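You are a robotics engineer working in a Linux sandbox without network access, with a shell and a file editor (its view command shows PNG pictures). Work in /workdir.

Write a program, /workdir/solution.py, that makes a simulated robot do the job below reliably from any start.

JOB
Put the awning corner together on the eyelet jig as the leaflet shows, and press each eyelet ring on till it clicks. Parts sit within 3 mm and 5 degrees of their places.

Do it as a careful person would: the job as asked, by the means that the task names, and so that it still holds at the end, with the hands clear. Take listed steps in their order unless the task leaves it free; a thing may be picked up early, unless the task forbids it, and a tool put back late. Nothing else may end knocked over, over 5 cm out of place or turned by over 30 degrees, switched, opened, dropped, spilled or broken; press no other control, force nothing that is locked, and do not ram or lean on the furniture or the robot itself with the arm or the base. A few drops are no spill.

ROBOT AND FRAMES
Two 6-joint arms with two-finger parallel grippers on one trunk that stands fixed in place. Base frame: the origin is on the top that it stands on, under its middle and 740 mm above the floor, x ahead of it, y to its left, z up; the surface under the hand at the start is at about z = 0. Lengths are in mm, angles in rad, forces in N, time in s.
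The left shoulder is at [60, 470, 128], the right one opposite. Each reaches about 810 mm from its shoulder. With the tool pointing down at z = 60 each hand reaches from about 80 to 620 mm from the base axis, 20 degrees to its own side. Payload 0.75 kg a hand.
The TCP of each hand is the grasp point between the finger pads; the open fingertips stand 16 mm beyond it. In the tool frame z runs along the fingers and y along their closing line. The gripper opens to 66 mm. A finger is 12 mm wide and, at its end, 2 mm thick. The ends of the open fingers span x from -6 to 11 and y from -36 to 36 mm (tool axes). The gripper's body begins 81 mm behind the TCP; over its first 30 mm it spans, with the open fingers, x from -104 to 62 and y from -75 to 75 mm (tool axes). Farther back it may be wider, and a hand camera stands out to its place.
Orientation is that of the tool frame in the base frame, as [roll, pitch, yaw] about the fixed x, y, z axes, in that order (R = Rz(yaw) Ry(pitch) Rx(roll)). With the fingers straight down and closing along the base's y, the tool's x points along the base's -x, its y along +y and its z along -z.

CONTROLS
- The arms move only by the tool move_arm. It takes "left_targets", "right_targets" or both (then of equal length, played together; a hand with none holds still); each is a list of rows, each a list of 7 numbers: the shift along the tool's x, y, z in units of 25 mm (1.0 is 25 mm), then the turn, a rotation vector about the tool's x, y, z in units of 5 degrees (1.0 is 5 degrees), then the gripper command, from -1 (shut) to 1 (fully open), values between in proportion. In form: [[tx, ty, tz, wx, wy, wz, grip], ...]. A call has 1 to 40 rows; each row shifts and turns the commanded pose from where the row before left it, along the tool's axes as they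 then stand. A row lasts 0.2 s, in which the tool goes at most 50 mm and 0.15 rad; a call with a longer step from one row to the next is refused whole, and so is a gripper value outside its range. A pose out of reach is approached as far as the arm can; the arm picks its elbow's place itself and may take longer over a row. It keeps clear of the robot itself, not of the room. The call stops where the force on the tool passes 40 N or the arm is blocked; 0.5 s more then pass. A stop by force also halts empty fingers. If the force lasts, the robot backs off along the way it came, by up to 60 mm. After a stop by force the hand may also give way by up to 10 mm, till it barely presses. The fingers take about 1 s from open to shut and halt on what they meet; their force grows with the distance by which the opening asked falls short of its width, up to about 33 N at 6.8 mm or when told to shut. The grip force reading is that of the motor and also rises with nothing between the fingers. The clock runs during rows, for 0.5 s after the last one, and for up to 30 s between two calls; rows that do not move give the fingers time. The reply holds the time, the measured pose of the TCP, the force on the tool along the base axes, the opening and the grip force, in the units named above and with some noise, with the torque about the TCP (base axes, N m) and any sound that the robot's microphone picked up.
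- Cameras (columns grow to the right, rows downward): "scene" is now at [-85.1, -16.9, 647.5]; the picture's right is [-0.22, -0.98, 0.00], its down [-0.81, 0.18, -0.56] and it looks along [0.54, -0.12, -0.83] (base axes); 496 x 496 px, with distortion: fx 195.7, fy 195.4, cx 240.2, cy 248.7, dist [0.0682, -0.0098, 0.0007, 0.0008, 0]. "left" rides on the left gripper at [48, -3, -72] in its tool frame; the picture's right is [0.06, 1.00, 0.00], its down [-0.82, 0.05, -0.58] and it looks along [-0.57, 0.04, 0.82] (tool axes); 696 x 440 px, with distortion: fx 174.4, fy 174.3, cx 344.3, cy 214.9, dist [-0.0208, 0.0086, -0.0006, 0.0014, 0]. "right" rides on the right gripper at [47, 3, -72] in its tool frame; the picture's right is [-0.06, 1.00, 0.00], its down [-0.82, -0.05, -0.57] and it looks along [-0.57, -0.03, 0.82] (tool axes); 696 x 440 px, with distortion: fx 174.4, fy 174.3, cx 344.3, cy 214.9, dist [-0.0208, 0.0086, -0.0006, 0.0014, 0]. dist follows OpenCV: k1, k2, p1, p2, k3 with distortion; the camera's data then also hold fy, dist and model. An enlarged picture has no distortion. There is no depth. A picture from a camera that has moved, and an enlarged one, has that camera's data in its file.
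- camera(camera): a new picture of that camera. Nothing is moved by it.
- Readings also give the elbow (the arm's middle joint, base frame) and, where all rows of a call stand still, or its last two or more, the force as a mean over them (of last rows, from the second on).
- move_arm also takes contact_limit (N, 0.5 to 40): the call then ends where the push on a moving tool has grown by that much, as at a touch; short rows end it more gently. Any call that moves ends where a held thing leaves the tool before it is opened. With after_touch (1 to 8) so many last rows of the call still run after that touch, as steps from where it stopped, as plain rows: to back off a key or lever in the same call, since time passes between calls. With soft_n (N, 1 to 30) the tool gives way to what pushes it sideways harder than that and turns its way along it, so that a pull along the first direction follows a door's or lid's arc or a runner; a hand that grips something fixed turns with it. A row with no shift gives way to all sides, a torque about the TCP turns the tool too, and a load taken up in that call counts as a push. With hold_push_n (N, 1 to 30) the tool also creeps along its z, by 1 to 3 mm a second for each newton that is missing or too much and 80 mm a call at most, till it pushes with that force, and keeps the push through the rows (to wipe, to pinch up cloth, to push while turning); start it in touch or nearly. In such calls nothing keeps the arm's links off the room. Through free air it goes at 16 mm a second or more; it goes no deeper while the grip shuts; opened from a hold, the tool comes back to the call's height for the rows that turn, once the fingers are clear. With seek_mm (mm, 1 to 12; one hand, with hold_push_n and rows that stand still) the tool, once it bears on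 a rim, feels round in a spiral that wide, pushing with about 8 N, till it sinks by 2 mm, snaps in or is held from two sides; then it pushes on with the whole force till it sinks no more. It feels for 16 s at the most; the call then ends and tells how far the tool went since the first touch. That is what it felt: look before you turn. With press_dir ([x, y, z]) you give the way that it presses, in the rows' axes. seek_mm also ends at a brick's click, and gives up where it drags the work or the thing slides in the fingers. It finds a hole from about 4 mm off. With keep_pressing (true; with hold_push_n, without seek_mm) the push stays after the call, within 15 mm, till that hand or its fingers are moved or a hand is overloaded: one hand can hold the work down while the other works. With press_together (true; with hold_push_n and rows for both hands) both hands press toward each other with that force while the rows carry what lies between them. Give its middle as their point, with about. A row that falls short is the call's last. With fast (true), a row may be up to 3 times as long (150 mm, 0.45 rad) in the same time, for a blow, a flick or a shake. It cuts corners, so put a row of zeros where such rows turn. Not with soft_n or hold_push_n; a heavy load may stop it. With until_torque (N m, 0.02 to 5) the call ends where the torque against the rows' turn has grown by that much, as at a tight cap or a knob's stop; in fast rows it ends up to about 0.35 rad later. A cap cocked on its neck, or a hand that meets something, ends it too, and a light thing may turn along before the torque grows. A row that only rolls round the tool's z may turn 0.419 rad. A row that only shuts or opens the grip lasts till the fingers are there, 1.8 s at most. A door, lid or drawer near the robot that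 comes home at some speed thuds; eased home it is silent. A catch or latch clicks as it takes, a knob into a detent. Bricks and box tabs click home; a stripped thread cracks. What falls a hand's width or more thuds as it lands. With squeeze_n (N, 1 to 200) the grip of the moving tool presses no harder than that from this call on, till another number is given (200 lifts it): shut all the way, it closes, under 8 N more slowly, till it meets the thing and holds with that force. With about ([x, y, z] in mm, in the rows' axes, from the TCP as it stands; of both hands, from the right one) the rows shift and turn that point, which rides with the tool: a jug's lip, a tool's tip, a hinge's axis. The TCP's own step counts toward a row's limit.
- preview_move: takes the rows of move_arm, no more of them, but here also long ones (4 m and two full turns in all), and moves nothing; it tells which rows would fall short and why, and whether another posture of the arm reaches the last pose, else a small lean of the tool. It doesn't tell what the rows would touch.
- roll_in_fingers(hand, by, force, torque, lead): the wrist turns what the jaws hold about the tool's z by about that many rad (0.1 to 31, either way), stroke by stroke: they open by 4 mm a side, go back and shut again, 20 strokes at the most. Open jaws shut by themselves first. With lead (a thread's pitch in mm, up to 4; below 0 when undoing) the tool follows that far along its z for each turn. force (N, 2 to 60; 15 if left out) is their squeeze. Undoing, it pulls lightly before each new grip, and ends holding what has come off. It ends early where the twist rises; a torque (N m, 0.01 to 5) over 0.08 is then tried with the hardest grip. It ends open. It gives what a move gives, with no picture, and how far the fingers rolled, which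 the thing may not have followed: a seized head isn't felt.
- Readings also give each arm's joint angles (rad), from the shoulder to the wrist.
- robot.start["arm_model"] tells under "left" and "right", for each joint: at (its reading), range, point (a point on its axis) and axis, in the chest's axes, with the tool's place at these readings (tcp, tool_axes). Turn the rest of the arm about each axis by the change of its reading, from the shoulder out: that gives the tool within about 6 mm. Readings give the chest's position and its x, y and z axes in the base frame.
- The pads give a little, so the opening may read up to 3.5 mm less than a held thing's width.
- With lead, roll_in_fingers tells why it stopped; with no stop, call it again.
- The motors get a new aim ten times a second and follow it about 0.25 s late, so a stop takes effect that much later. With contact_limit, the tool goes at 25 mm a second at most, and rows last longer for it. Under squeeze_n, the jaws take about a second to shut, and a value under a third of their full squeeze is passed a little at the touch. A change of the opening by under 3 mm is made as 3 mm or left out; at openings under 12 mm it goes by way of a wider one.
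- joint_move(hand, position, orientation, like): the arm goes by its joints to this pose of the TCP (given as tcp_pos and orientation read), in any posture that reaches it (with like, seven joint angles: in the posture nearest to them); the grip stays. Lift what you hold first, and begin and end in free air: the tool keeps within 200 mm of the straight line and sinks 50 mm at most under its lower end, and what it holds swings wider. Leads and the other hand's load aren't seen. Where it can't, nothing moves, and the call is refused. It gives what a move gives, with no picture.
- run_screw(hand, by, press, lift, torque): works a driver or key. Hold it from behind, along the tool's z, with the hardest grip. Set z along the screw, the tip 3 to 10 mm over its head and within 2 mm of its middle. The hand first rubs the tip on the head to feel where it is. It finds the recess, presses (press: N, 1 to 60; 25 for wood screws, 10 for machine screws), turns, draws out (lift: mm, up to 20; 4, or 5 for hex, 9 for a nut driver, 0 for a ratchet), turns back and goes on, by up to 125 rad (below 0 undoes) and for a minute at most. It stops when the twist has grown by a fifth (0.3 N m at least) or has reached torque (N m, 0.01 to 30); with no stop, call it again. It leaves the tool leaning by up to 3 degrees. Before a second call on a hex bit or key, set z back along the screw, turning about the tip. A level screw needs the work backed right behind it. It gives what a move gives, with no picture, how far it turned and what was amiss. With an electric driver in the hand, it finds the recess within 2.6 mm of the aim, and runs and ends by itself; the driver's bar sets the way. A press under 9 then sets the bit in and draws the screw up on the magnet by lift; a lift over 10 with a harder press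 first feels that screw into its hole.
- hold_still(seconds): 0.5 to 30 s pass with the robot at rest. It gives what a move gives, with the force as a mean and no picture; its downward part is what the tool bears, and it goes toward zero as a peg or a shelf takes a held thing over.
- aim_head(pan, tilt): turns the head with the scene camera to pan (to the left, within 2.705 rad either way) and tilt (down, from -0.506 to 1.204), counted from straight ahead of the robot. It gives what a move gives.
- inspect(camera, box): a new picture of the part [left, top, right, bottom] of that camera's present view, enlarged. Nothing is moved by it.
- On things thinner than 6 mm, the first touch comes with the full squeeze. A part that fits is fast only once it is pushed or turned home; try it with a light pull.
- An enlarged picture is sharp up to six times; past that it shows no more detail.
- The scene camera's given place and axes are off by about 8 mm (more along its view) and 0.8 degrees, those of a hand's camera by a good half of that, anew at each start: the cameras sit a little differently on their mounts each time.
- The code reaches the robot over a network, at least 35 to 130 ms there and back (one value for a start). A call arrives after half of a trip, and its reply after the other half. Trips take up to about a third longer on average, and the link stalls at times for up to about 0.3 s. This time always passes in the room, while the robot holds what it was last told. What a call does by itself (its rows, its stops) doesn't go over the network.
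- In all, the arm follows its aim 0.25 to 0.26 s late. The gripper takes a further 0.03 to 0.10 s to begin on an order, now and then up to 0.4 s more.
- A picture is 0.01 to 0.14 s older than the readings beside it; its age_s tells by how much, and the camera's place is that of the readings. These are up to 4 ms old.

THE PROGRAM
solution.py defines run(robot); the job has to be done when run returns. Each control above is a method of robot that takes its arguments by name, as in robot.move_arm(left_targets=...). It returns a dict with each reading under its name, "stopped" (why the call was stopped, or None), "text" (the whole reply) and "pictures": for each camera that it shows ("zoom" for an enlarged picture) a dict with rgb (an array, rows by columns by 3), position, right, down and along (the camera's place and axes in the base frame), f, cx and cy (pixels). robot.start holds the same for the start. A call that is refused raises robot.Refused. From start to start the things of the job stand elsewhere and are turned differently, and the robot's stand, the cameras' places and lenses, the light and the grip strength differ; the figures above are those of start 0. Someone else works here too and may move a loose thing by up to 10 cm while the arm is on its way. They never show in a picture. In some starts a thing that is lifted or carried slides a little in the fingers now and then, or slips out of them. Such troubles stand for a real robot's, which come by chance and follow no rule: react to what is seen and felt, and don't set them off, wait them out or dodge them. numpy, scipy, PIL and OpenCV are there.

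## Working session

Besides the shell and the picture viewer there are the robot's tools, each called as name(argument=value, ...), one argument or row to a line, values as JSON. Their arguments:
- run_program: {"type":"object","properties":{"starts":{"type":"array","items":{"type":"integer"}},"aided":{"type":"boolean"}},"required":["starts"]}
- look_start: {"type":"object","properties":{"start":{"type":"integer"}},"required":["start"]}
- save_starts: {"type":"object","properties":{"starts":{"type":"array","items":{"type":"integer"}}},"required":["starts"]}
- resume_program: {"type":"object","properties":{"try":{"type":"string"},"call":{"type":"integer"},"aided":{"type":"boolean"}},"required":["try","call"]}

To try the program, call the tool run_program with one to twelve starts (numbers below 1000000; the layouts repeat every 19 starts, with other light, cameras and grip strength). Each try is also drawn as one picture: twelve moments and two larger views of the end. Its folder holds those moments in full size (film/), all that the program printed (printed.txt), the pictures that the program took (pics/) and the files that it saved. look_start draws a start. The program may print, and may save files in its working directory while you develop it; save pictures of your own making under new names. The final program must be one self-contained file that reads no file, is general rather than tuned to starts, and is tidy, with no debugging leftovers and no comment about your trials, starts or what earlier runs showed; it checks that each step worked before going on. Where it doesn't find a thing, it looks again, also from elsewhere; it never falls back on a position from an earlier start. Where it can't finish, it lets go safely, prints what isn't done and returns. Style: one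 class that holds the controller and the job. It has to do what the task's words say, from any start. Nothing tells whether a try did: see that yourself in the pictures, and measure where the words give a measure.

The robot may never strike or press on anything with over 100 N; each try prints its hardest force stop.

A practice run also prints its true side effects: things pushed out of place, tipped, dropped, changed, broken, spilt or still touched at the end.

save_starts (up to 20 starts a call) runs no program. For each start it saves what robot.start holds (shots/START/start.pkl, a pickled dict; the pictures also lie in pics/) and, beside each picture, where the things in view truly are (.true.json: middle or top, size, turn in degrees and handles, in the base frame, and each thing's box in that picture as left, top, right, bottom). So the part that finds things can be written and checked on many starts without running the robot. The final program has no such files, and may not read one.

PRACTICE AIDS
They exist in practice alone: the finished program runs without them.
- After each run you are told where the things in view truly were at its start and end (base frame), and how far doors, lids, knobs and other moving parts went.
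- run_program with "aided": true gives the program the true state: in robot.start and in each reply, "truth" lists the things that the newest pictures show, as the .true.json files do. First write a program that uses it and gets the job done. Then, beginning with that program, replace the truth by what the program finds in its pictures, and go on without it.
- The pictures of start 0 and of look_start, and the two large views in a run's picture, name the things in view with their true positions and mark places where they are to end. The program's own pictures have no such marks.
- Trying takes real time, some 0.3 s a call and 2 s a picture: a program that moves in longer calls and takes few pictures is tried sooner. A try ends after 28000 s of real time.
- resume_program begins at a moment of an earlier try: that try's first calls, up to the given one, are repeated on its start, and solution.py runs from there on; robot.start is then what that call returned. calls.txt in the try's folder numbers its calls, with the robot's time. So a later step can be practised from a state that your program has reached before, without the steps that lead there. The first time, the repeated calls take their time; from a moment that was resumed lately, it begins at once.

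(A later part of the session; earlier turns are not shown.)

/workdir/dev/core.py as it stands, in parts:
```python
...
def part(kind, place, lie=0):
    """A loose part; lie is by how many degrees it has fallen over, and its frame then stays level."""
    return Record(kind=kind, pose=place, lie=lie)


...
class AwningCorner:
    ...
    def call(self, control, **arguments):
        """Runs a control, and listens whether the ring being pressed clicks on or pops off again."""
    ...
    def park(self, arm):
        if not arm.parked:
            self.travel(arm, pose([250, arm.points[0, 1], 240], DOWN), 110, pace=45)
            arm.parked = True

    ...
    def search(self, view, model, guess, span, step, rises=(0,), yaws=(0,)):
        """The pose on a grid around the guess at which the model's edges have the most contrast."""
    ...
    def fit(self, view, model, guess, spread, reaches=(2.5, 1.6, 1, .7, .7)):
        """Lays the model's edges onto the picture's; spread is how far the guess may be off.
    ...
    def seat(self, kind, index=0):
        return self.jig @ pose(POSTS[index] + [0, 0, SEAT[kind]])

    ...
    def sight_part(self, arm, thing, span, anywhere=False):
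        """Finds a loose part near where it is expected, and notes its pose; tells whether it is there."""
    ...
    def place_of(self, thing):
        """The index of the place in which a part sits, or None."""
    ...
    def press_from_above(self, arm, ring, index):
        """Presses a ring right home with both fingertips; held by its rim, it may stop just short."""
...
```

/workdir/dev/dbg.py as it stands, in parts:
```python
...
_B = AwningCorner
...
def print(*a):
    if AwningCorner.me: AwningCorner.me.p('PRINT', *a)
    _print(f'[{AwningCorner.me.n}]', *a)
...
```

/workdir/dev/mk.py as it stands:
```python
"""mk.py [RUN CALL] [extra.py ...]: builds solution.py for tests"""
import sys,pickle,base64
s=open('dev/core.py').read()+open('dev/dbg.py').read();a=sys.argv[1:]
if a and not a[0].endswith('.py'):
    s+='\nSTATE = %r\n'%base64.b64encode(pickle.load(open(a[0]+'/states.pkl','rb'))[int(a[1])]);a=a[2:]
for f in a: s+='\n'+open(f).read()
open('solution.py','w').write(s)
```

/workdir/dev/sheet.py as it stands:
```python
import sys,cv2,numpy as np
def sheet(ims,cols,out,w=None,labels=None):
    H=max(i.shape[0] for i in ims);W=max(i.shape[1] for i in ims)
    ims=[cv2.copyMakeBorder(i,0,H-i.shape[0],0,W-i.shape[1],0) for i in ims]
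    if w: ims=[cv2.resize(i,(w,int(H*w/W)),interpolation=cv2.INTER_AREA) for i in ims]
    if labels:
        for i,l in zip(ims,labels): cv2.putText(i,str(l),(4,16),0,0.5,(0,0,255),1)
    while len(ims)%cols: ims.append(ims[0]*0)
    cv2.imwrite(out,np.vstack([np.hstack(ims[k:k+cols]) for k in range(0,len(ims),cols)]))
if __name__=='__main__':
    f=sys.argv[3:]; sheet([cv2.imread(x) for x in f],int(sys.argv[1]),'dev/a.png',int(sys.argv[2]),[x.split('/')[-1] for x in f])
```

run_program(
  starts=[84,85,91,81],
)

```text
start 84: the program ran to its end; ended at 384 s after 235 calls; force stops 0; side effects: none; picture: runs/038_start84/film.png
truly, at the start (base frame, mm): canvas corner patch middle [233.0, 238.0, 16.0], turned -108.0 degrees; leather wear strip middle [365.0, -442.0, 16.0], turned -126.0 degrees; eyelet barrel middle [136.0, -24.0, 9.0], turned 159.0 degrees; eyelet barrel middle [242.0, 91.0, 9.0], turned 8.0 degrees; eyelet barrel middle [400.0, 90.0, 9.0], turned -133.0 degrees; eyelet ring middle [408.0, -126.0, 4.0], turned 66.0 degrees; eyelet ring middle [420.0, -24.0, 4.0], turned 102.0 degrees; eyelet ring middle [105.0, -287.0, 4.0], turned 157.0 degrees; batten rest middle [234.0, 236.0, 7.0], turned -108.0 degrees; leaflet middle [561.0, -100.0, 133.0], turned -90.0 degrees; batten rest middle [366.0, -444.0, 7.0], turned -126.0 degrees
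truly, at the end (base frame, mm): canvas corner patch middle [269.0, -100.0, 34.0], turned -90.0 degrees; leather wear strip middle [269.0, -100.0, 37.0], turned -90.0 degrees; eyelet barrel middle [212.0, -155.0, 39.0], turned -162.0 degrees; eyelet barrel middle [213.0, -45.0, 39.0], turned -10.0 degrees; eyelet barrel middle [322.0, -45.0, 39.0], turned 164.0 degrees; eyelet ring middle [213.0, -45.0, 43.0], turned -39.0 degrees; eyelet ring middle [322.0, -45.0, 43.0], turned 161.0 degrees; eyelet ring middle [212.0, -155.0, 43.0], turned 141.0 degrees; batten rest middle [365.0, -444.0, 7.0], turned -126.0 degrees; batten rest middle [234.0, 235.0, 7.0], turned -108.0 degrees
[235] The awning corner is together.
[235] cpu 16

start 85: the program ran to its end; ended at 375 s after 230 calls; force stops 0; side effects: none; picture: runs/038_start85/film.png
truly, at the start (base frame, mm): canvas corner patch middle [348.0, 243.0, 16.0], turned -96.0 degrees; leather wear strip middle [349.0, -351.0, 16.0], turned -88.0 degrees; eyelet barrel middle [94.0, 38.0, 9.0], turned -132.0 degrees; eyelet barrel middle [341.0, 90.0, 9.0], turned 165.0 degrees; eyelet barrel middle [413.0, 55.0, 9.0], turned 115.0 degrees; eyelet ring middle [412.0, -207.0, 4.0], turned -113.0 degrees; eyelet ring middle [284.0, -216.0, 4.0], turned -48.0 degrees; eyelet ring middle [408.0, -22.0, 4.0], turned -90.0 degrees; batten rest middle [349.0, 242.0, 7.0], turned -96.0 degrees; leaflet middle [561.0, -50.0, 133.0], turned -90.0 degrees; batten rest middle [351.0, -352.0, 7.0], turned -88.0 degrees
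truly, at the end (base frame, mm): canvas corner patch middle [267.0, -50.0, 34.0], turned -90.0 degrees; leather wear strip middle [267.0, -51.0, 37.0], turned -90.0 degrees; eyelet barrel middle [212.0, -105.0, 39.0], turned -83.0 degrees; eyelet barrel middle [212.0, 5.0, 39.0], turned 142.0 degrees; eyelet barrel middle [322.0, 5.0, 39.0], turned 54.0 degrees; eyelet ring middle [212.0, 5.0, 43.0], turned -36.0 degrees; eyelet ring middle [212.0, -105.0, 43.0], turned -28.0 degrees; eyelet ring middle [322.0, 5.0, 43.0], turned -36.0 degrees; batten rest middle [350.0, -352.0, 7.0], turned -88.0 degrees; batten rest middle [348.0, 242.0, 7.0], turned -96.0 degrees
[186] press from above, unclicked
[221] press from above, unclicked
[230] The awning corner is together.
[230] cpu 16

start 91: the program ran to its end; ended at 389 s after 247 calls; force stops 0; side effects: none; picture: runs/038_start91/film.png
truly, at the start (base frame, mm): canvas corner patch middle [381.0, 203.0, 16.0], turned -78.0 degrees; leather wear strip middle [435.0, -411.0, 16.0], turned -93.0 degrees; eyelet barrel middle [240.0, 123.0, 9.0], turned 100.0 degrees; eyelet barrel middle [155.0, -57.0, 9.0], turned -81.0 degrees; eyelet barrel middle [336.0, 47.0, 9.0], turned -101.0 degrees; eyelet ring middle [456.0, -277.0, 4.0], turned 78.0 degrees; eyelet ring middle [192.0, -285.0, 4.0], turned 25.0 degrees; eyelet ring middle [469.0, -170.0, 4.0], turned 15.0 degrees; batten rest middle [382.0, 202.0, 7.0], turned -78.0 degrees; leaflet middle [611.0, -100.0, 133.0], turned -90.0 degrees; batten rest middle [436.0, -413.0, 7.0], turned -93.0 degrees
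truly, at the end (base frame, mm): canvas corner patch middle [317.0, -100.0, 34.0], turned -90.0 degrees; leather wear strip middle [317.0, -100.0, 37.0], turned -90.0 degrees; eyelet barrel middle [262.0, -45.0, 39.0], turned 84.0 degrees; eyelet barrel middle [262.0, -155.0, 39.0], turned -105.0 degrees; eyelet barrel middle [372.0, -45.0, 39.0], turned -107.0 degrees; eyelet ring middle [262.0, -45.0, 43.0], turned 140.0 degrees; eyelet ring middle [262.0, -155.0, 43.0], turned 28.0 degrees; eyelet ring middle [372.0, -45.0, 43.0], turned 68.0 degrees; batten rest middle [436.0, -413.0, 7.0], turned -93.0 degrees; batten rest middle [382.0, 202.0, 7.0], turned -78.0 degrees
[49] Setback: the barrel is not where it was.
[247] The awning corner is together.
[247] cpu 17

start 81: the program ran to its end; ended at 410 s after 260 calls; force stops 0; side effects: none; picture: runs/038_start81/film.png
truly, at the start (base frame, mm): canvas corner patch middle [312.0, 209.0, 16.0], turned -78.0 degrees; leather wear strip middle [335.0, -445.0, 16.0], turned -79.0 degrees; eyelet barrel middle [154.0, 56.0, 9.0], turned 40.0 degrees; eyelet barrel middle [133.0, -83.0, 9.0], turned -105.0 degrees; eyelet barrel middle [406.0, -14.0, 9.0], turned -104.0 degrees; eyelet ring middle [266.0, -269.0, 4.0], turned -170.0 degrees; eyelet ring middle [103.0, -266.0, 4.0], turned -156.0 degrees; eyelet ring middle [353.0, -264.0, 4.0], turned 140.0 degrees; batten rest middle [314.0, 207.0, 7.0], turned -78.0 degrees; leaflet middle [568.0, -120.0, 133.0], turned -89.0 degrees; batten rest middle [336.0, -446.0, 7.0], turned -79.0 degrees
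truly, at the end (base frame, mm): canvas corner patch middle [268.0, -99.0, 34.0], turned -90.0 degrees; leather wear strip middle [268.0, -100.0, 37.0], turned -90.0 degrees; eyelet barrel middle [212.0, -45.0, 39.0], turned 24.0 degrees; eyelet barrel middle [213.0, -155.0, 39.0], turned -92.0 degrees; eyelet barrel middle [323.0, -45.0, 39.0], turned -47.0 degrees; eyelet ring middle [213.0, -155.0, 43.0], turned -161.0 degrees; eyelet ring middle [212.0, -45.0, 43.0], turned -99.0 degrees; eyelet ring middle [323.0, -45.0, 43.0], turned 149.0 degrees; batten rest middle [336.0, -447.0, 7.0], turned -79.0 degrees; batten rest middle [314.0, 207.0, 7.0], turned -78.0 degrees
[215] Setback: the right arm fell short (stopped in row 8 (right hand): the held thing left the tool; the commanded pose is now the measured one).
[260] The awning corner is together.
[260] cpu 17
```

```bash
cd /workdir; cat > /tmp/y.py <<'E'
def experiment(j):
    j.clicked = set(); j.placed['ring'] = set(); arm = j.arms[1]
    ring = part('ring', j.seat('ring', 2))
    print(j.sight_part(arm, ring, 5), j.place_of(ring))
    j.press_from_above(arm, ring, 2)
    print(j.clicked, j.placed['ring'])
    j.park(arm)
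    class Fake:
        def x(self): return {'text': 'time_s: 1\nheard: pop'}
    j.robot = Fake(); _B.call(j, 'x'); print('after a pop', j.clicked)
E
python3 dev/mk.py runs/035_start84 192 /tmp/y.py
```

```text
(no output)
```

resume_program(
  try="035_start84",
  call=192,
)

```text
start 84: the program ran to its end; ended at 359 s after 16 calls; force stops 0; side effects: none; picture: runs/039_start84/film.png
truly, at the start (base frame, mm): canvas corner patch middle [233.0, 238.0, 16.0], turned -108.0 degrees; leather wear strip middle [365.0, -442.0, 16.0], turned -126.0 degrees; eyelet barrel middle [136.0, -24.0, 9.0], turned 159.0 degrees; eyelet barrel middle [242.0, 91.0, 9.0], turned 8.0 degrees; eyelet barrel middle [400.0, 90.0, 9.0], turned -133.0 degrees; eyelet ring middle [408.0, -126.0, 4.0], turned 66.0 degrees; eyelet ring middle [420.0, -24.0, 4.0], turned 102.0 degrees; eyelet ring middle [105.0, -287.0, 4.0], turned 157.0 degrees; batten rest middle [234.0, 236.0, 7.0], turned -108.0 degrees; leaflet middle [561.0, -100.0, 133.0], turned -90.0 degrees; batten rest middle [366.0, -444.0, 7.0], turned -126.0 degrees
truly, at the end (base frame, mm): canvas corner patch middle [267.0, -101.0, 34.0], turned -90.0 degrees; leather wear strip middle [267.0, -101.0, 37.0], turned -90.0 degrees; eyelet barrel middle [212.0, -155.0, 39.0], turned -158.0 degrees; eyelet barrel middle [212.0, -45.0, 39.0], turned -3.0 degrees; eyelet barrel middle [322.0, -45.0, 39.0], turned 163.0 degrees; eyelet ring middle [408.0, -126.0, 4.0], turned 66.0 degrees; eyelet ring middle [420.0, -24.0, 4.0], turned 102.0 degrees; eyelet ring middle [212.0, -155.0, 43.0], turned 142.0 degrees; batten rest middle [365.0, -444.0, 7.0], turned -126.0 degrees;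 batten rest middle [235.0, 236.0, 7.0], turned -107.0 degrees
[193] True 2
[193] press from above, unclicked
[207] {2} {2}
[208] after a pop set()
[208] cpu 0
```

```bash
cd /workdir; cp dev/core.py dev/core_v8.py; python3 dev/mk.py
```

```text
(no output)
```

run_program(
  starts=[92,93,94,95,96,97,98,99,100,101,102,103],
)

```text
start 92: the program ran to its end; ended at 396 s after 237 calls; force stops 0; side effects: none; picture: runs/040_start92/film.png
truly, at the start (base frame, mm): canvas corner patch middle [236.0, 259.0, 16.0], turned -108.0 degrees; leather wear strip middle [312.0, -445.0, 16.0], turned -84.0 degrees; eyelet barrel middle [413.0, -235.0, 9.0], turned 168.0 degrees; eyelet barrel middle [382.0, 93.0, 9.0], turned 151.0 degrees; eyelet barrel middle [244.0, 79.0, 9.0], turned -34.0 degrees; eyelet ring middle [416.0, -116.0, 4.0], turned -40.0 degrees; eyelet ring middle [24.0, -169.0, 4.0], turned -72.0 degrees; eyelet ring middle [340.0, -261.0, 4.0], turned -177.0 degrees; leaflet middle [561.0, -100.0, 133.0], turned -90.0 degrees; batten rest middle [237.0, 257.0, 7.0], turned -108.0 degrees; batten rest middle [314.0, -446.0, 7.0], turned -84.0 degrees
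truly, at the end (base frame, mm): canvas corner patch middle [267.0, -99.0, 34.0], turned -90.0 degrees; leather wear strip middle [267.0, -100.0, 37.0], turned -90.0 degrees; eyelet barrel middle [212.0, -155.0, 39.0], turned -137.0 degrees; eyelet barrel middle [322.0, -45.0, 39.0], turned 172.0 degrees; eyelet barrel middle [212.0, -45.0, 39.0], turned -42.0 degrees; eyelet ring middle [322.0, -45.0, 43.0], turned -162.0 degrees; eyelet ring middle [212.0, -45.0, 43.0], turned -37.0 degrees; eyelet ring middle [212.0, -155.0, 43.0], turned -152.0 degrees; batten rest middle [314.0, -446.0, 7.0], turned -84.0 degrees; batten rest middle [237.0, 258.0, 7.0], turned -108.0 degrees
[237] The awning corner is together.
[237] cpu 15

start 93: the program ran to its end; ended at 407 s after 255 calls; force stops 0; side effects: none; picture: runs/040_start93/film.png
truly, at the start (base frame, mm): canvas corner patch middle [404.0, 238.0, 16.0], turned -88.0 degrees; leather wear strip middle [295.0, -460.0, 16.0], turned -77.0 degrees; eyelet barrel middle [82.0, -64.0, 9.0], turned -103.0 degrees; eyelet barrel middle [209.0, 122.0, 9.0], turned -117.0 degrees; eyelet barrel middle [312.0, 63.0, 9.0], turned 70.0 degrees; eyelet ring middle [148.0, -299.0, 4.0], turned 45.0 degrees; eyelet ring middle [370.0, -270.0, 4.0], turned 114.0 degrees; eyelet ring middle [405.0, -181.0, 4.0], turned 177.0 degrees; batten rest middle [405.0, 236.0, 7.0], turned -88.0 degrees; leaflet middle [566.0, -118.0, 133.0], turned -91.0 degrees; batten rest middle [297.0, -461.0, 7.0], turned -77.0 degrees
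truly, at the end (base frame, mm): canvas corner patch middle [268.0, -99.0, 34.0], turned -90.0 degrees; leather wear strip middle [268.0, -101.0, 37.0], turned -90.0 degrees; eyelet barrel middle [212.0, -155.0, 39.0], turned -16.0 degrees; eyelet barrel middle [213.0, -45.0, 39.0], turned -122.0 degrees; eyelet barrel middle [323.0, -45.0, 39.0], turned 67.0 degrees; eyelet ring middle [212.0, -155.0, 43.0], turned 87.0 degrees; eyelet ring middle [213.0, -45.0, 43.0], turned 117.0 degrees; eyelet ring middle [323.0, -45.0, 43.0], turned 65.0 degrees; batten rest middle [297.0, -462.0, 7.0], turned -77.0 degrees; batten rest middle [405.0, 236.0, 7.0], turned -87.0 degrees
[152] Setback: the right arm fell short (stopped in row 5 (right hand): the held thing left the tool; the commanded pose is now the measured one).
[255] The awning corner is together.
[255] cpu 17

start 94: the program ran to its end; ended at 390 s after 236 calls; force stops 0; side effects: none; picture: runs/040_start94/film.png
truly, at the start (base frame, mm): canvas corner patch middle [201.0, 216.0, 16.0], turned -65.0 degrees; leather wear strip middle [339.0, -457.0, 16.0], turned -96.0 degrees; eyelet barrel middle [382.0, 105.0, 9.0], turned 130.0 degrees; eyelet barrel middle [77.0, -73.0, 9.0], turned -79.0 degrees; eyelet barrel middle [389.0, -80.0, 9.0], turned -123.0 degrees; eyelet ring middle [89.0, -232.0, 4.0], turned 17.0 degrees; eyelet ring middle [394.0, -209.0, 4.0], turned -122.0 degrees; eyelet ring middle [257.0, -243.0, 4.0], turned 105.0 degrees; leaflet middle [560.0, -21.0, 133.0], turned -88.0 degrees; batten rest middle [203.0, 215.0, 7.0], turned -65.0 degrees; batten rest middle [341.0, -459.0, 7.0], turned -96.0 degrees
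truly, at the end (base frame, mm): canvas corner patch middle [267.0, -100.0, 34.0], turned -90.0 degrees; leather wear strip middle [266.0, -100.0, 37.0], turned -90.0 degrees; eyelet barrel middle [322.0, -45.0, 39.0], turned 155.0 degrees; eyelet barrel middle [211.0, -45.0, 39.0], turned -116.0 degrees; eyelet barrel middle [212.0, -154.0, 39.0], turned 116.0 degrees; eyelet ring middle [211.0, -45.0, 43.0], turned 4.0 degrees; eyelet ring middle [322.0, -45.0, 43.0], turned 127.0 degrees; eyelet ring middle [212.0, -154.0, 43.0], turned 118.0 degrees; batten rest middle [340.0, -460.0, 7.0], turned -96.0 degrees; batten rest middle [203.0, 216.0, 7.0], turned -65.0 degrees
[236] The awning corner is together.
[236] cpu 15

start 95: the program ran to its end; ended at 380 s after 244 calls; force stops 0; side effects: none; picture: runs/040_start95/film.png
truly, at the start (base frame, mm): canvas corner patch middle [412.0, 246.0, 16.0], turned -100.0 degrees; leather wear strip middle [358.0, -451.0, 16.0], turned -113.0 degrees; eyelet barrel middle [187.0, 42.0, 9.0], turned -84.0 degrees; eyelet barrel middle [442.0, -221.0, 9.0], turned -40.0 degrees; eyelet barrel middle [150.0, 110.0, 9.0], turned 86.0 degrees; eyelet ring middle [315.0, -280.0, 4.0], turned 66.0 degrees; eyelet ring middle [434.0, 103.0, 4.0], turned -65.0 degrees; eyelet ring middle [155.0, -297.0, 4.0], turned 30.0 degrees; batten rest middle [413.0, 244.0, 7.0], turned -100.0 degrees; leaflet middle [611.0, -100.0, 133.0], turned -90.0 degrees; batten rest middle [359.0, -453.0, 7.0], turned -113.0 degrees
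truly, at the end (base frame, mm): canvas corner patch middle [318.0, -100.0, 34.0], turned -91.0 degrees; leather wear strip middle [318.0, -100.0, 37.0], turned -91.0 degrees; eyelet barrel middle [373.0, -45.0, 39.0], turned -113.0 degrees; eyelet barrel middle [262.0, -154.0, 39.0], turned -83.0 degrees; eyelet barrel middle [262.0, -45.0, 39.0], turned 87.0 degrees; eyelet ring middle [373.0, -45.0, 43.0], turned 82.0 degrees; eyelet ring middle [262.0, -45.0, 43.0], turned -43.0 degrees; eyelet ring middle [262.0, -154.0, 43.0], turned 23.0 degrees; batten rest middle [358.0, -453.0, 7.0], turned -113.0 degrees; batten rest middle [413.0, 244.0, 7.0], turned -100.0 degrees
[244] The awning corner is together.
[244] cpu 15

start 96: the program ran to its end; ended at 413 s after 265 calls; force stops 0; side effects: none; picture: runs/040_start96/film.png
truly, at the start (base frame, mm): canvas corner patch middle [254.0, 259.0, 16.0], turned -92.0 degrees; leather wear strip middle [490.0, -355.0, 16.0], turned -99.0 degrees; eyelet barrel middle [460.0, -60.0, 9.0], turned 17.0 degrees; eyelet barrel middle [327.0, 96.0, 9.0], turned -59.0 degrees; eyelet barrel middle [436.0, 27.0, 9.0], turned -164.0 degrees; eyelet ring middle [114.0, -33.0, 4.0], turned 27.0 degrees; eyelet ring middle [327.0, -363.0, 4.0], turned -45.0 degrees; eyelet ring middle [388.0, -212.0, 4.0], turned -173.0 degrees; batten rest middle [256.0, 257.0, 7.0], turned -92.0 degrees; batten rest middle [491.0, -357.0, 7.0], turned -99.0 degrees; leaflet middle [607.0, 24.0, 133.0], turned -91.0 degrees
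truly, at the end (base frame, mm): canvas corner patch middle [317.0, -49.0, 34.0], turned -90.0 degrees; leather wear strip middle [316.0, -50.0, 37.0], turned -90.0 degrees; eyelet barrel middle [262.0, -105.0, 39.0], turned 70.0 degrees; eyelet barrel middle [262.0, 6.0, 39.0], turned -73.0 degrees; eyelet barrel middle [372.0, 5.0, 39.0], turned 134.0 degrees; eyelet ring middle [262.0, 6.0, 43.0], turned -25.0 degrees; eyelet ring middle [262.0, -105.0, 43.0], turned -6.0 degrees; eyelet ring middle [372.0, 5.0, 43.0], turned -155.0 degrees; batten rest middle [256.0, 257.0, 7.0], turned -92.0 degrees; batten rest middle [491.0, -357.0, 7.0], turned -99.0 degrees
[265] The awning corner is together.
[265] cpu 16

start 97: the program ran to its end; ended at 374 s after 236 calls; force stops 0; side effects: none; picture: runs/040_start97/film.png
truly, at the start (base frame, mm): canvas corner patch middle [283.0, 358.0, 16.0], turned -60.0 degrees; leather wear strip middle [308.0, -357.0, 16.0], turned -109.0 degrees; eyelet barrel middle [177.0, 143.0, 9.0], turned -128.0 degrees; eyelet barrel middle [356.0, 56.0, 9.0], turned -44.0 degrees; eyelet barrel middle [342.0, 148.0, 9.0], turned 34.0 degrees; eyelet ring middle [8.0, -112.0, 4.0], turned -72.0 degrees; eyelet ring middle [230.0, -198.0, 4.0], turned -114.0 degrees; eyelet ring middle [340.0, -168.0, 4.0], turned -42.0 degrees; leaflet middle [511.0, 0.0, 133.0], turned -90.0 degrees; batten rest middle [285.0, 358.0, 7.0], turned -60.0 degrees; batten rest middle [309.0, -358.0, 7.0], turned -109.0 degrees
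truly, at the end (base frame, mm): canvas corner patch middle [217.0, -1.0, 34.0], turned -90.0 degrees; leather wear strip middle [217.0, -1.0, 37.0], turned -90.0 degrees; eyelet barrel middle [162.0, 56.0, 39.0], turned -140.0 degrees; eyelet barrel middle [162.0, -55.0, 39.0], turned 50.0 degrees; eyelet barrel middle [272.0, 55.0, 39.0], turned 135.0 degrees; eyelet ring middle [272.0, 55.0, 43.0], turned -42.0 degrees; eyelet ring middle [162.0, -55.0, 43.0], turned -96.0 degrees; eyelet ring middle [162.0, 56.0, 43.0], turned -58.0 degrees; batten rest middle [285.0, 359.0, 7.0], turned -60.0 degrees; batten rest middle [309.0, -359.0, 7.0], turned -109.0 degrees
[236] The awning corner is together.
[236] cpu 16

start 98: the program ran to its end; ended at 378 s after 240 calls; force stops 0; side effects: none; picture: runs/040_start98/film.png
truly, at the start (base frame, mm): canvas corner patch middle [372.0, 265.0, 16.0], turned -90.0 degrees; leather wear strip middle [412.0, -350.0, 16.0], turned -82.0 degrees; eyelet barrel middle [207.0, 223.0, 9.0], turned 93.0 degrees; eyelet barrel middle [177.0, 2.0, 9.0], turned -39.0 degrees; eyelet barrel middle [222.0, 95.0, 9.0], turned 86.0 degrees; eyelet ring middle [160.0, -165.0, 4.0], turned -50.0 degrees; eyelet ring middle [150.0, -258.0, 4.0], turned 118.0 degrees; eyelet ring middle [273.0, -239.0, 4.0], turned -57.0 degrees; batten rest middle [373.0, 263.0, 7.0], turned -90.0 degrees; leaflet middle [577.0, -22.0, 133.0], turned -92.0 degrees; batten rest middle [413.0, -351.0, 7.0], turned -82.0 degrees
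truly, at the end (base frame, mm): canvas corner patch middle [316.0, -49.0, 34.0], turned -90.0 degrees; leather wear strip middle [316.0, -50.0, 37.0], turned -90.0 degrees; eyelet barrel middle [262.0, 5.0, 39.0], turned 81.0 degrees; eyelet barrel middle [261.0, -105.0, 39.0], turned -36.0 degrees; eyelet barrel middle [372.0, 5.0, 39.0], turned 142.0 degrees; eyelet ring middle [262.0, 5.0, 43.0], turned -54.0 degrees; eyelet ring middle [261.0, -105.0, 43.0], turned 108.0 degrees; eyelet ring middle [372.0, 5.0, 43.0], turned -48.0 degrees; batten rest middle [413.0, -352.0, 7.0], turned -82.0 degrees; batten rest middle [373.0, 264.0, 7.0], turned -90.0 degrees
[28] Setback: the barrel is not where it was.
[240] The awning corner is together.
[240] cpu 18

start 99: the program ran to its end; ended at 442 s after 278 calls; force stops 0; side effects: none; picture: runs/040_start99/film.png
truly, at the start (base frame, mm): canvas corner patch middle [430.0, 387.0, 16.0], turned -83.0 degrees; leather wear strip middle [270.0, -298.0, 16.0], turned -120.0 degrees; eyelet barrel middle [304.0, 210.0, 9.0], turned -61.0 degrees; eyelet barrel middle [170.0, 168.0, 9.0], turned 23.0 degrees; eyelet barrel middle [273.0, 407.0, 9.0], turned -19.0 degrees; eyelet ring middle [432.0, -106.0, 4.0], turned -132.0 degrees; eyelet ring middle [148.0, -7.0, 4.0], turned -173.0 degrees; eyelet ring middle [179.0, -125.0, 4.0], turned 57.0 degrees; batten rest middle [432.0, 385.0, 7.0], turned -83.0 degrees; batten rest middle [270.0, -300.0, 7.0], turned -120.0 degrees
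truly, at the end (base frame, mm): canvas corner patch middle [317.0, 50.0, 34.0], turned -90.0 degrees; leather wear strip middle [316.0, 50.0, 37.0], turned -90.0 degrees; eyelet barrel middle [372.0, 105.0, 39.0], turned -65.0 degrees; eyelet barrel middle [262.0, -5.0, 39.0], turned 4.0 degrees; eyelet barrel middle [262.0, 104.0, 39.0], turned -121.0 degrees; eyelet ring middle [262.0, 104.0, 43.0], turned -63.0 degrees; eyelet ring middle [372.0, 105.0, 43.0], turned 170.0 degrees; eyelet ring middle [262.0, -5.0, 43.0], turned 52.0 degrees; batten rest middle [432.0, 386.0, 7.0], turned -82.0 degrees; batten rest middle [270.0, -300.0, 7.0], turned -120.0 degrees
[58] Setback: the left arm fell short (stopped in row 5 (left hand): the held thing left the tool; the commanded pose is now the measured one).
[97] Setback: the left arm fell short (stopped in row 4 (left hand): the held thing left the tool; the commanded pose is now the measured one).
[278] The awning corner is together.
[278] cpu 18

start 100: the program ran to its end; ended at 380 s after 246 calls; force stops 0; side effects: none; picture: runs/040_start100/film.png
truly, at the start (base frame, mm): canvas corner patch middle [312.0, 209.0, 16.0], turned -78.0 degrees; leather wear strip middle [335.0, -445.0, 16.0], turned -79.0 degrees; eyelet barrel middle [154.0, 56.0, 9.0], turned 40.0 degrees; eyelet barrel middle [133.0, -83.0, 9.0], turned -105.0 degrees; eyelet barrel middle [406.0, -14.0, 9.0], turned -104.0 degrees; eyelet ring middle [266.0, -269.0, 4.0], turned -170.0 degrees; eyelet ring middle [103.0, -266.0, 4.0], turned -156.0 degrees; eyelet ring middle [353.0, -264.0, 4.0], turned 140.0 degrees; batten rest middle [314.0, 207.0, 7.0], turned -78.0 degrees; leaflet middle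 [568.0, -120.0, 133.0], turned -89.0 degrees; batten rest middle [336.0, -446.0, 7.0], turned -79.0 degrees
truly, at the end (base frame, mm): canvas corner patch middle [266.0, -100.0, 34.0], turned -91.0 degrees; leather wear strip middle [266.0, -100.0, 37.0], turned -91.0 degrees; eyelet barrel middle [212.0, -45.0, 39.0], turned 25.0 degrees; eyelet barrel middle [212.0, -155.0, 39.0], turned -60.0 degrees; eyelet barrel middle [322.0, -45.0, 39.0], turned -51.0 degrees; eyelet ring middle [212.0, -155.0, 43.0], turned -151.0 degrees; eyelet ring middle [212.0, -45.0, 43.0], turned -160.0 degrees; eyelet ring middle [322.0, -45.0, 43.0], turned 151.0 degrees; batten rest middle [336.0, -446.0, 7.0], turned -79.0 degrees; batten rest middle [314.0, 208.0, 7.0], turned -78.0 degrees
[246] The awning corner is together.
[246] cpu 16

start 101: the program ran to its end; ended at 379 s after 234 calls; force stops 0; side effects: none; picture: runs/040_start101/film.png
truly, at the start (base frame, mm): canvas corner patch middle [365.0, 257.0, 16.0], turned -75.0 degrees; leather wear strip middle [421.0, -434.0, 16.0], turned -107.0 degrees; eyelet barrel middle [404.0, 12.0, 9.0], turned -20.0 degrees; eyelet barrel middle [315.0, 46.0, 9.0], turned 85.0 degrees; eyelet barrel middle [80.0, 188.0, 9.0], turned 3.0 degrees; eyelet ring middle [201.0, -386.0, 4.0], turned 21.0 degrees; eyelet ring middle [415.0, -169.0, 4.0], turned 162.0 degrees; eyelet ring middle [303.0, -264.0, 4.0], turned 151.0 degrees; batten rest middle [366.0, 256.0, 7.0], turned -75.0 degrees; leaflet middle [561.0, -100.0, 133.0], turned -90.0 degrees; batten rest middle [422.0, -436.0, 7.0], turned -107.0 degrees
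truly, at the end (base frame, mm): canvas corner patch middle [268.0, -100.0, 34.0], turned -90.0 degrees; leather wear strip middle [267.0, -100.0, 37.0], turned -90.0 degrees; eyelet barrel middle [322.0, -45.0, 39.0], turned -76.0 degrees; eyelet barrel middle [212.0, -155.0, 39.0], turned 75.0 degrees; eyelet barrel middle [212.0, -45.0, 39.0], turned 12.0 degrees; eyelet ring middle [212.0, -155.0, 43.0], turned 56.0 degrees; eyelet ring middle [322.0, -45.0, 43.0], turned -135.0 degrees; eyelet ring middle [212.0, -45.0, 43.0], turned 179.0 degrees; batten rest middle [421.0, -437.0, 7.0], turned -106.0 degrees; batten rest middle [366.0, 255.0, 7.0], turned -75.0 degrees
[234] The awning corner is together.
[234] cpu 17

start 102: the program ran to its end; ended at 383 s after 236 calls; force stops 0; side effects: none; picture: runs/040_start102/film.png
truly, at the start (base frame, mm): canvas corner patch middle [313.0, 301.0, 16.0], turned -69.0 degrees; leather wear strip middle [384.0, -345.0, 16.0], turned -89.0 degrees; eyelet barrel middle [445.0, -96.0, 9.0], turned 149.0 degrees; eyelet barrel middle [358.0, 107.0, 9.0], turned -82.0 degrees; eyelet barrel middle [89.0, -24.0, 9.0], turned -84.0 degrees; eyelet ring middle [455.0, -172.0, 4.0], turned 170.0 degrees; eyelet ring middle [335.0, -202.0, 4.0], turned -99.0 degrees; eyelet ring middle [169.0, -295.0, 4.0], turned 170.0 degrees; batten rest middle [386.0, -347.0, 7.0], turned -89.0 degrees; batten rest middle [315.0, 300.0, 7.0], turned -69.0 degrees; leaflet middle [609.0, -116.0, 133.0], turned -92.0 degrees
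truly, at the end (base frame, mm): canvas corner patch middle [316.0, -49.0, 34.0], turned -90.0 degrees; leather wear strip middle [316.0, -49.0, 37.0], turned -90.0 degrees; eyelet barrel middle [262.0, -105.0, 39.0], turned 27.0 degrees; eyelet barrel middle [372.0, 5.0, 39.0], turned -94.0 degrees; eyelet barrel middle [262.0, 5.0, 39.0], turned -138.0 degrees; eyelet ring middle [372.0, 5.0, 43.0], turned -137.0 degrees; eyelet ring middle [262.0, 5.0, 43.0], turned -75.0 degrees; eyelet ring middle [262.0, -105.0, 43.0], turned 169.0 degrees; batten rest middle [314.0, 300.0, 7.0], turned -69.0 degrees; batten rest middle [385.0, -348.0, 7.0], turned -89.0 degrees
[236] The awning corner is together.
[236] cpu 15

start 103: the program ran to its end; ended at 384 s after 240 calls; force stops 0; side effects: none; picture: runs/040_start103/film.png
truly, at the start (base frame, mm): canvas corner patch middle [233.0, 238.0, 16.0], turned -108.0 degrees; leather wear strip middle [365.0, -442.0, 16.0], turned -126.0 degrees; eyelet barrel middle [136.0, -24.0, 9.0], turned 159.0 degrees; eyelet barrel middle [242.0, 91.0, 9.0], turned 8.0 degrees; eyelet barrel middle [400.0, 90.0, 9.0], turned -133.0 degrees; eyelet ring middle [408.0, -126.0, 4.0], turned 66.0 degrees; eyelet ring middle [420.0, -24.0, 4.0], turned 102.0 degrees; eyelet ring middle [105.0, -287.0, 4.0], turned 157.0 degrees; batten rest middle [234.0, 236.0, 7.0], turned -108.0 degrees; leaflet middle [561.0, -100.0, 133.0], turned -90.0 degrees; batten rest middle [366.0, -444.0, 7.0], turned -126.0 degrees
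truly, at the end (base frame, mm): canvas corner patch middle [268.0, -100.0, 34.0], turned -90.0 degrees; leather wear strip middle [267.0, -99.0, 37.0], turned -90.0 degrees; eyelet barrel middle [212.0, -155.0, 39.0], turned -156.0 degrees; eyelet barrel middle [212.0, -45.0, 39.0], turned 0.0 degrees; eyelet barrel middle [322.0, -45.0, 39.0], turned 159.0 degrees; eyelet ring middle [212.0, -45.0, 43.0], turned -39.0 degrees; eyelet ring middle [322.0, -45.0, 43.0], turned 162.0 degrees; eyelet ring middle [212.0, -155.0, 43.0], turned 143.0 degrees; batten rest middle [365.0, -445.0, 7.0], turned -126.0 degrees; batten rest middle [234.0, 236.0, 7.0], turned -108.0 degrees
[240] The awning corner is together.
[240] cpu 16
```

```bash
cd /workdir; cat > dev/margins.py <<'E'
import sys,re,glob,collections,numpy as np
S=collections.defaultdict(list); snaps=collections.Counter(); F=[]; above=[]
for f in sorted(sum((glob.glob(f'runs/{p}_*/trace.txt') for p in sys.argv[1:]),[])):
    L=open(f).read().split('\n'); prev=''
    for i,l in enumerate(L):
        q=re.search(r'fit\d+ (\S+) share (\S+)',l)
        if q and not re.search(r'180|side',q[1]):
            after=any(' release ' in m for m in L[max(0,i-3):i]) and 'sight_part' in q[1]
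            S[q[1]+(' check' if after else '')].append((float(q[2]),f.split('/')[1][-3:]))
        snaps[f.split('/')[1]]+=l.count('heard: snap')-100*l.count('heard: pop')
        q=re.search(r'press \w+ at \[(.*?)\].* F \[(.*?)\] gap (\S+)',l)
        if q:
            F.append(np.linalg.norm(eval(q[2])))
            if float(q[3])<33 and float(q[3])>30: above.append(float(q[1].split()[2]))
for k,v in sorted(S.items()): print(k,len(v),sorted(v)[:5])
print(set(snaps.values()),'max press',max(F),'above z',np.percentile(above,[0,50,100]))
E
python3 dev/margins.py 040
```

```text
calibrate_camera 24 [(0.88, 't97'), (0.94, 't96'), (0.96, '101'), (0.96, '103'), (0.96, 't92')]
fit_post 72 [(0.52, 't94'), (0.56, 't93'), (0.59, 't92'), (0.62, 't96'), (0.63, 't93')]
sight_held:barrel 36 [(0.77, 't93'), (0.81, '100'), (0.81, '100'), (0.81, '101'), (0.81, 't95')]
sight_held:canvas 24 [(0.52, 't99'), (0.56, '102'), (0.62, 't96'), (0.64, 't98'), (0.66, 't95')]
sight_held:leather 24 [(0.75, 't92'), (0.79, '100'), (0.8, '100'), (0.8, 't92'), (0.8, 't93')]
sight_held:ring 36 [(0.78, '101'), (0.81, '102'), (0.81, '103'), (0.82, 't97'), (0.84, 't99')]
sight_jig 96 [(0.74, 't93'), (0.74, 't94'), (0.76, '103'), (0.76, 't99'), (0.77, 't96')]
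sight_part:barrel 78 [(0.0, 't98'), (0.83, 't96'), (0.93, 't96'), (0.97, '103'), (0.98, '101')]
sight_part:barrel check 36 [(0.55, 't96'), (0.61, '101'), (0.83, 't97'), (0.83, 't98'), (0.84, '102')]
sight_part:canvas 24 [(0.75, '103'), (0.75, 't98'), (0.77, 't95'), (0.78, '100'), (0.78, 't93')]
sight_part:canvas check 12 [(0.6, 't98'), (0.65, '100'), (0.65, 't99'), (0.67, '103'), (0.67, 't97')]
sight_part:leather 24 [(0.75, '100'), (0.76, '102'), (0.77, 't93'), (0.77, 't94'), (0.78, 't92')]
sight_part:leather check 12 [(0.63, 't97'), (0.67, '101'), (0.68, '103'), (0.75, 't95'), (0.77, 't98')]
sight_part:ring 74 [(0.8, '103'), (0.85, '102'), (0.85, 't99'), (0.86, '101'), (0.87, 't97')]
sight_part:ring check 36 [(0.32, 't93'), (0.4, '101'), (0.41, '102'), (0.42, 't92'), (0.42, 't97')]
sight_part:ringO check 36 [(0.83, 't99'), (0.92, '103'), (0.92, 't96'), (0.92, 't99'), (0.93, 't94')]
{3} max press 32.172192962246136 above z [46.38  47.295 51.53 ]
```

View /workdir/runs/040_start99/film.png

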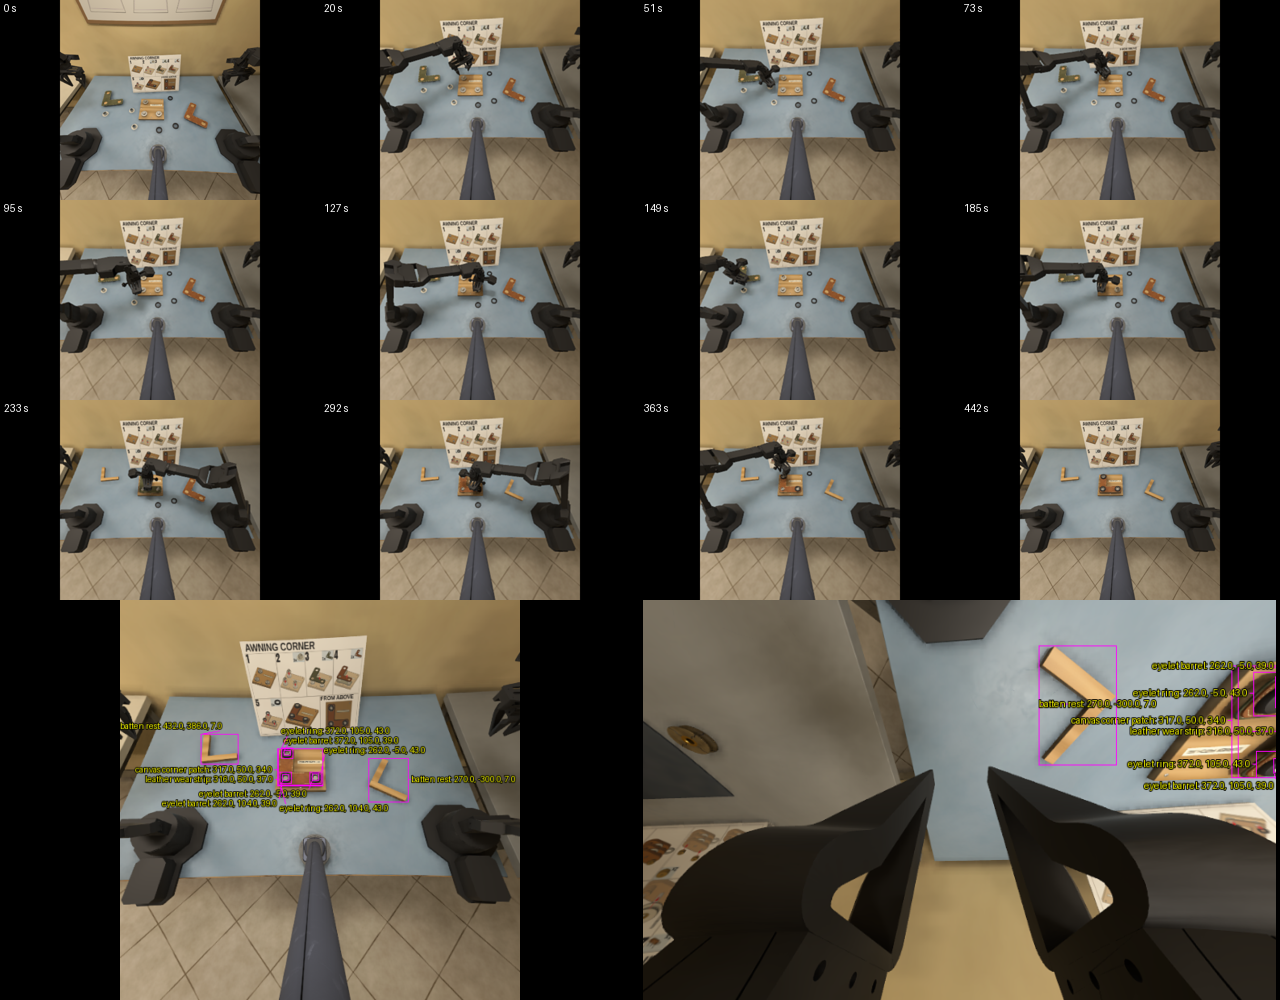

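```bash
cd /workdir; grep -H -E "fit_post share 0\.[45]|sight_held:canvas share 0\.[45]|sight_part:barrel share 0\.5" runs/040*/trace.txt | cut -c1-190; python3 dev/sheet.py 3 600 $(grep -H -E "fit_post share 0\.[45]|sight_held:canvas share 0\.[45]|sight_part:barrel share 0\.5" runs/040*/trace.txt | python3 -c "
import sys,re
for l in sys.stdin: print(l.split('trace.txt')[0]+'fit%03d.jpg'%int(re.search(r'fit(\d+)',l)[1]))")
```

```text
runs/040_start102/trace.txt:[110 t185.2]  fit28 sight_held:canvas share 0.56 n 66 at [260.29   9.73  38.53] tilt [-0.29 -0.49] yaw -0.46 d [-1.36  1.72  2.53]
runs/040_start92/trace.txt:[59 t94.5]  fit17 fit_post share 0.59 n 36 at [321.14 -44.49  41.52] tilt [-0.07  0.02] yaw -0.2 d [-0.18 -0.17  0.32]
runs/040_start93/trace.txt:[62 t99.1]  fit17 fit_post share 0.56 n 31 at [318.85 -49.09  42.23] tilt [ 0.01 -0.  ] yaw -0.75 d [-0.31  0.09  1.03]
runs/040_start94/trace.txt:[38 t59.7]  fit12 fit_post share 0.52 n 32 at [315.67 -44.56  42.94] tilt [-0.03 -0.04] yaw 0.85 d [-0.25  0.3   1.74]
runs/040_start96/trace.txt:[66 t103.5]  fit19 sight_part:barrel share 0.55 n 47 at [372.91   4.53  34.01] tilt [ 2.44 -1.52] yaw -54.75 d [-2.11  2.32  2.01]
runs/040_start99/trace.txt:[142 t219.4]  fit32 sight_held:canvas share 0.52 n 64 at [253.88 105.2   39.2 ] tilt [ 0.86 -1.47] yaw -0.06 d [-0.15 -0.1   2.33]
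```

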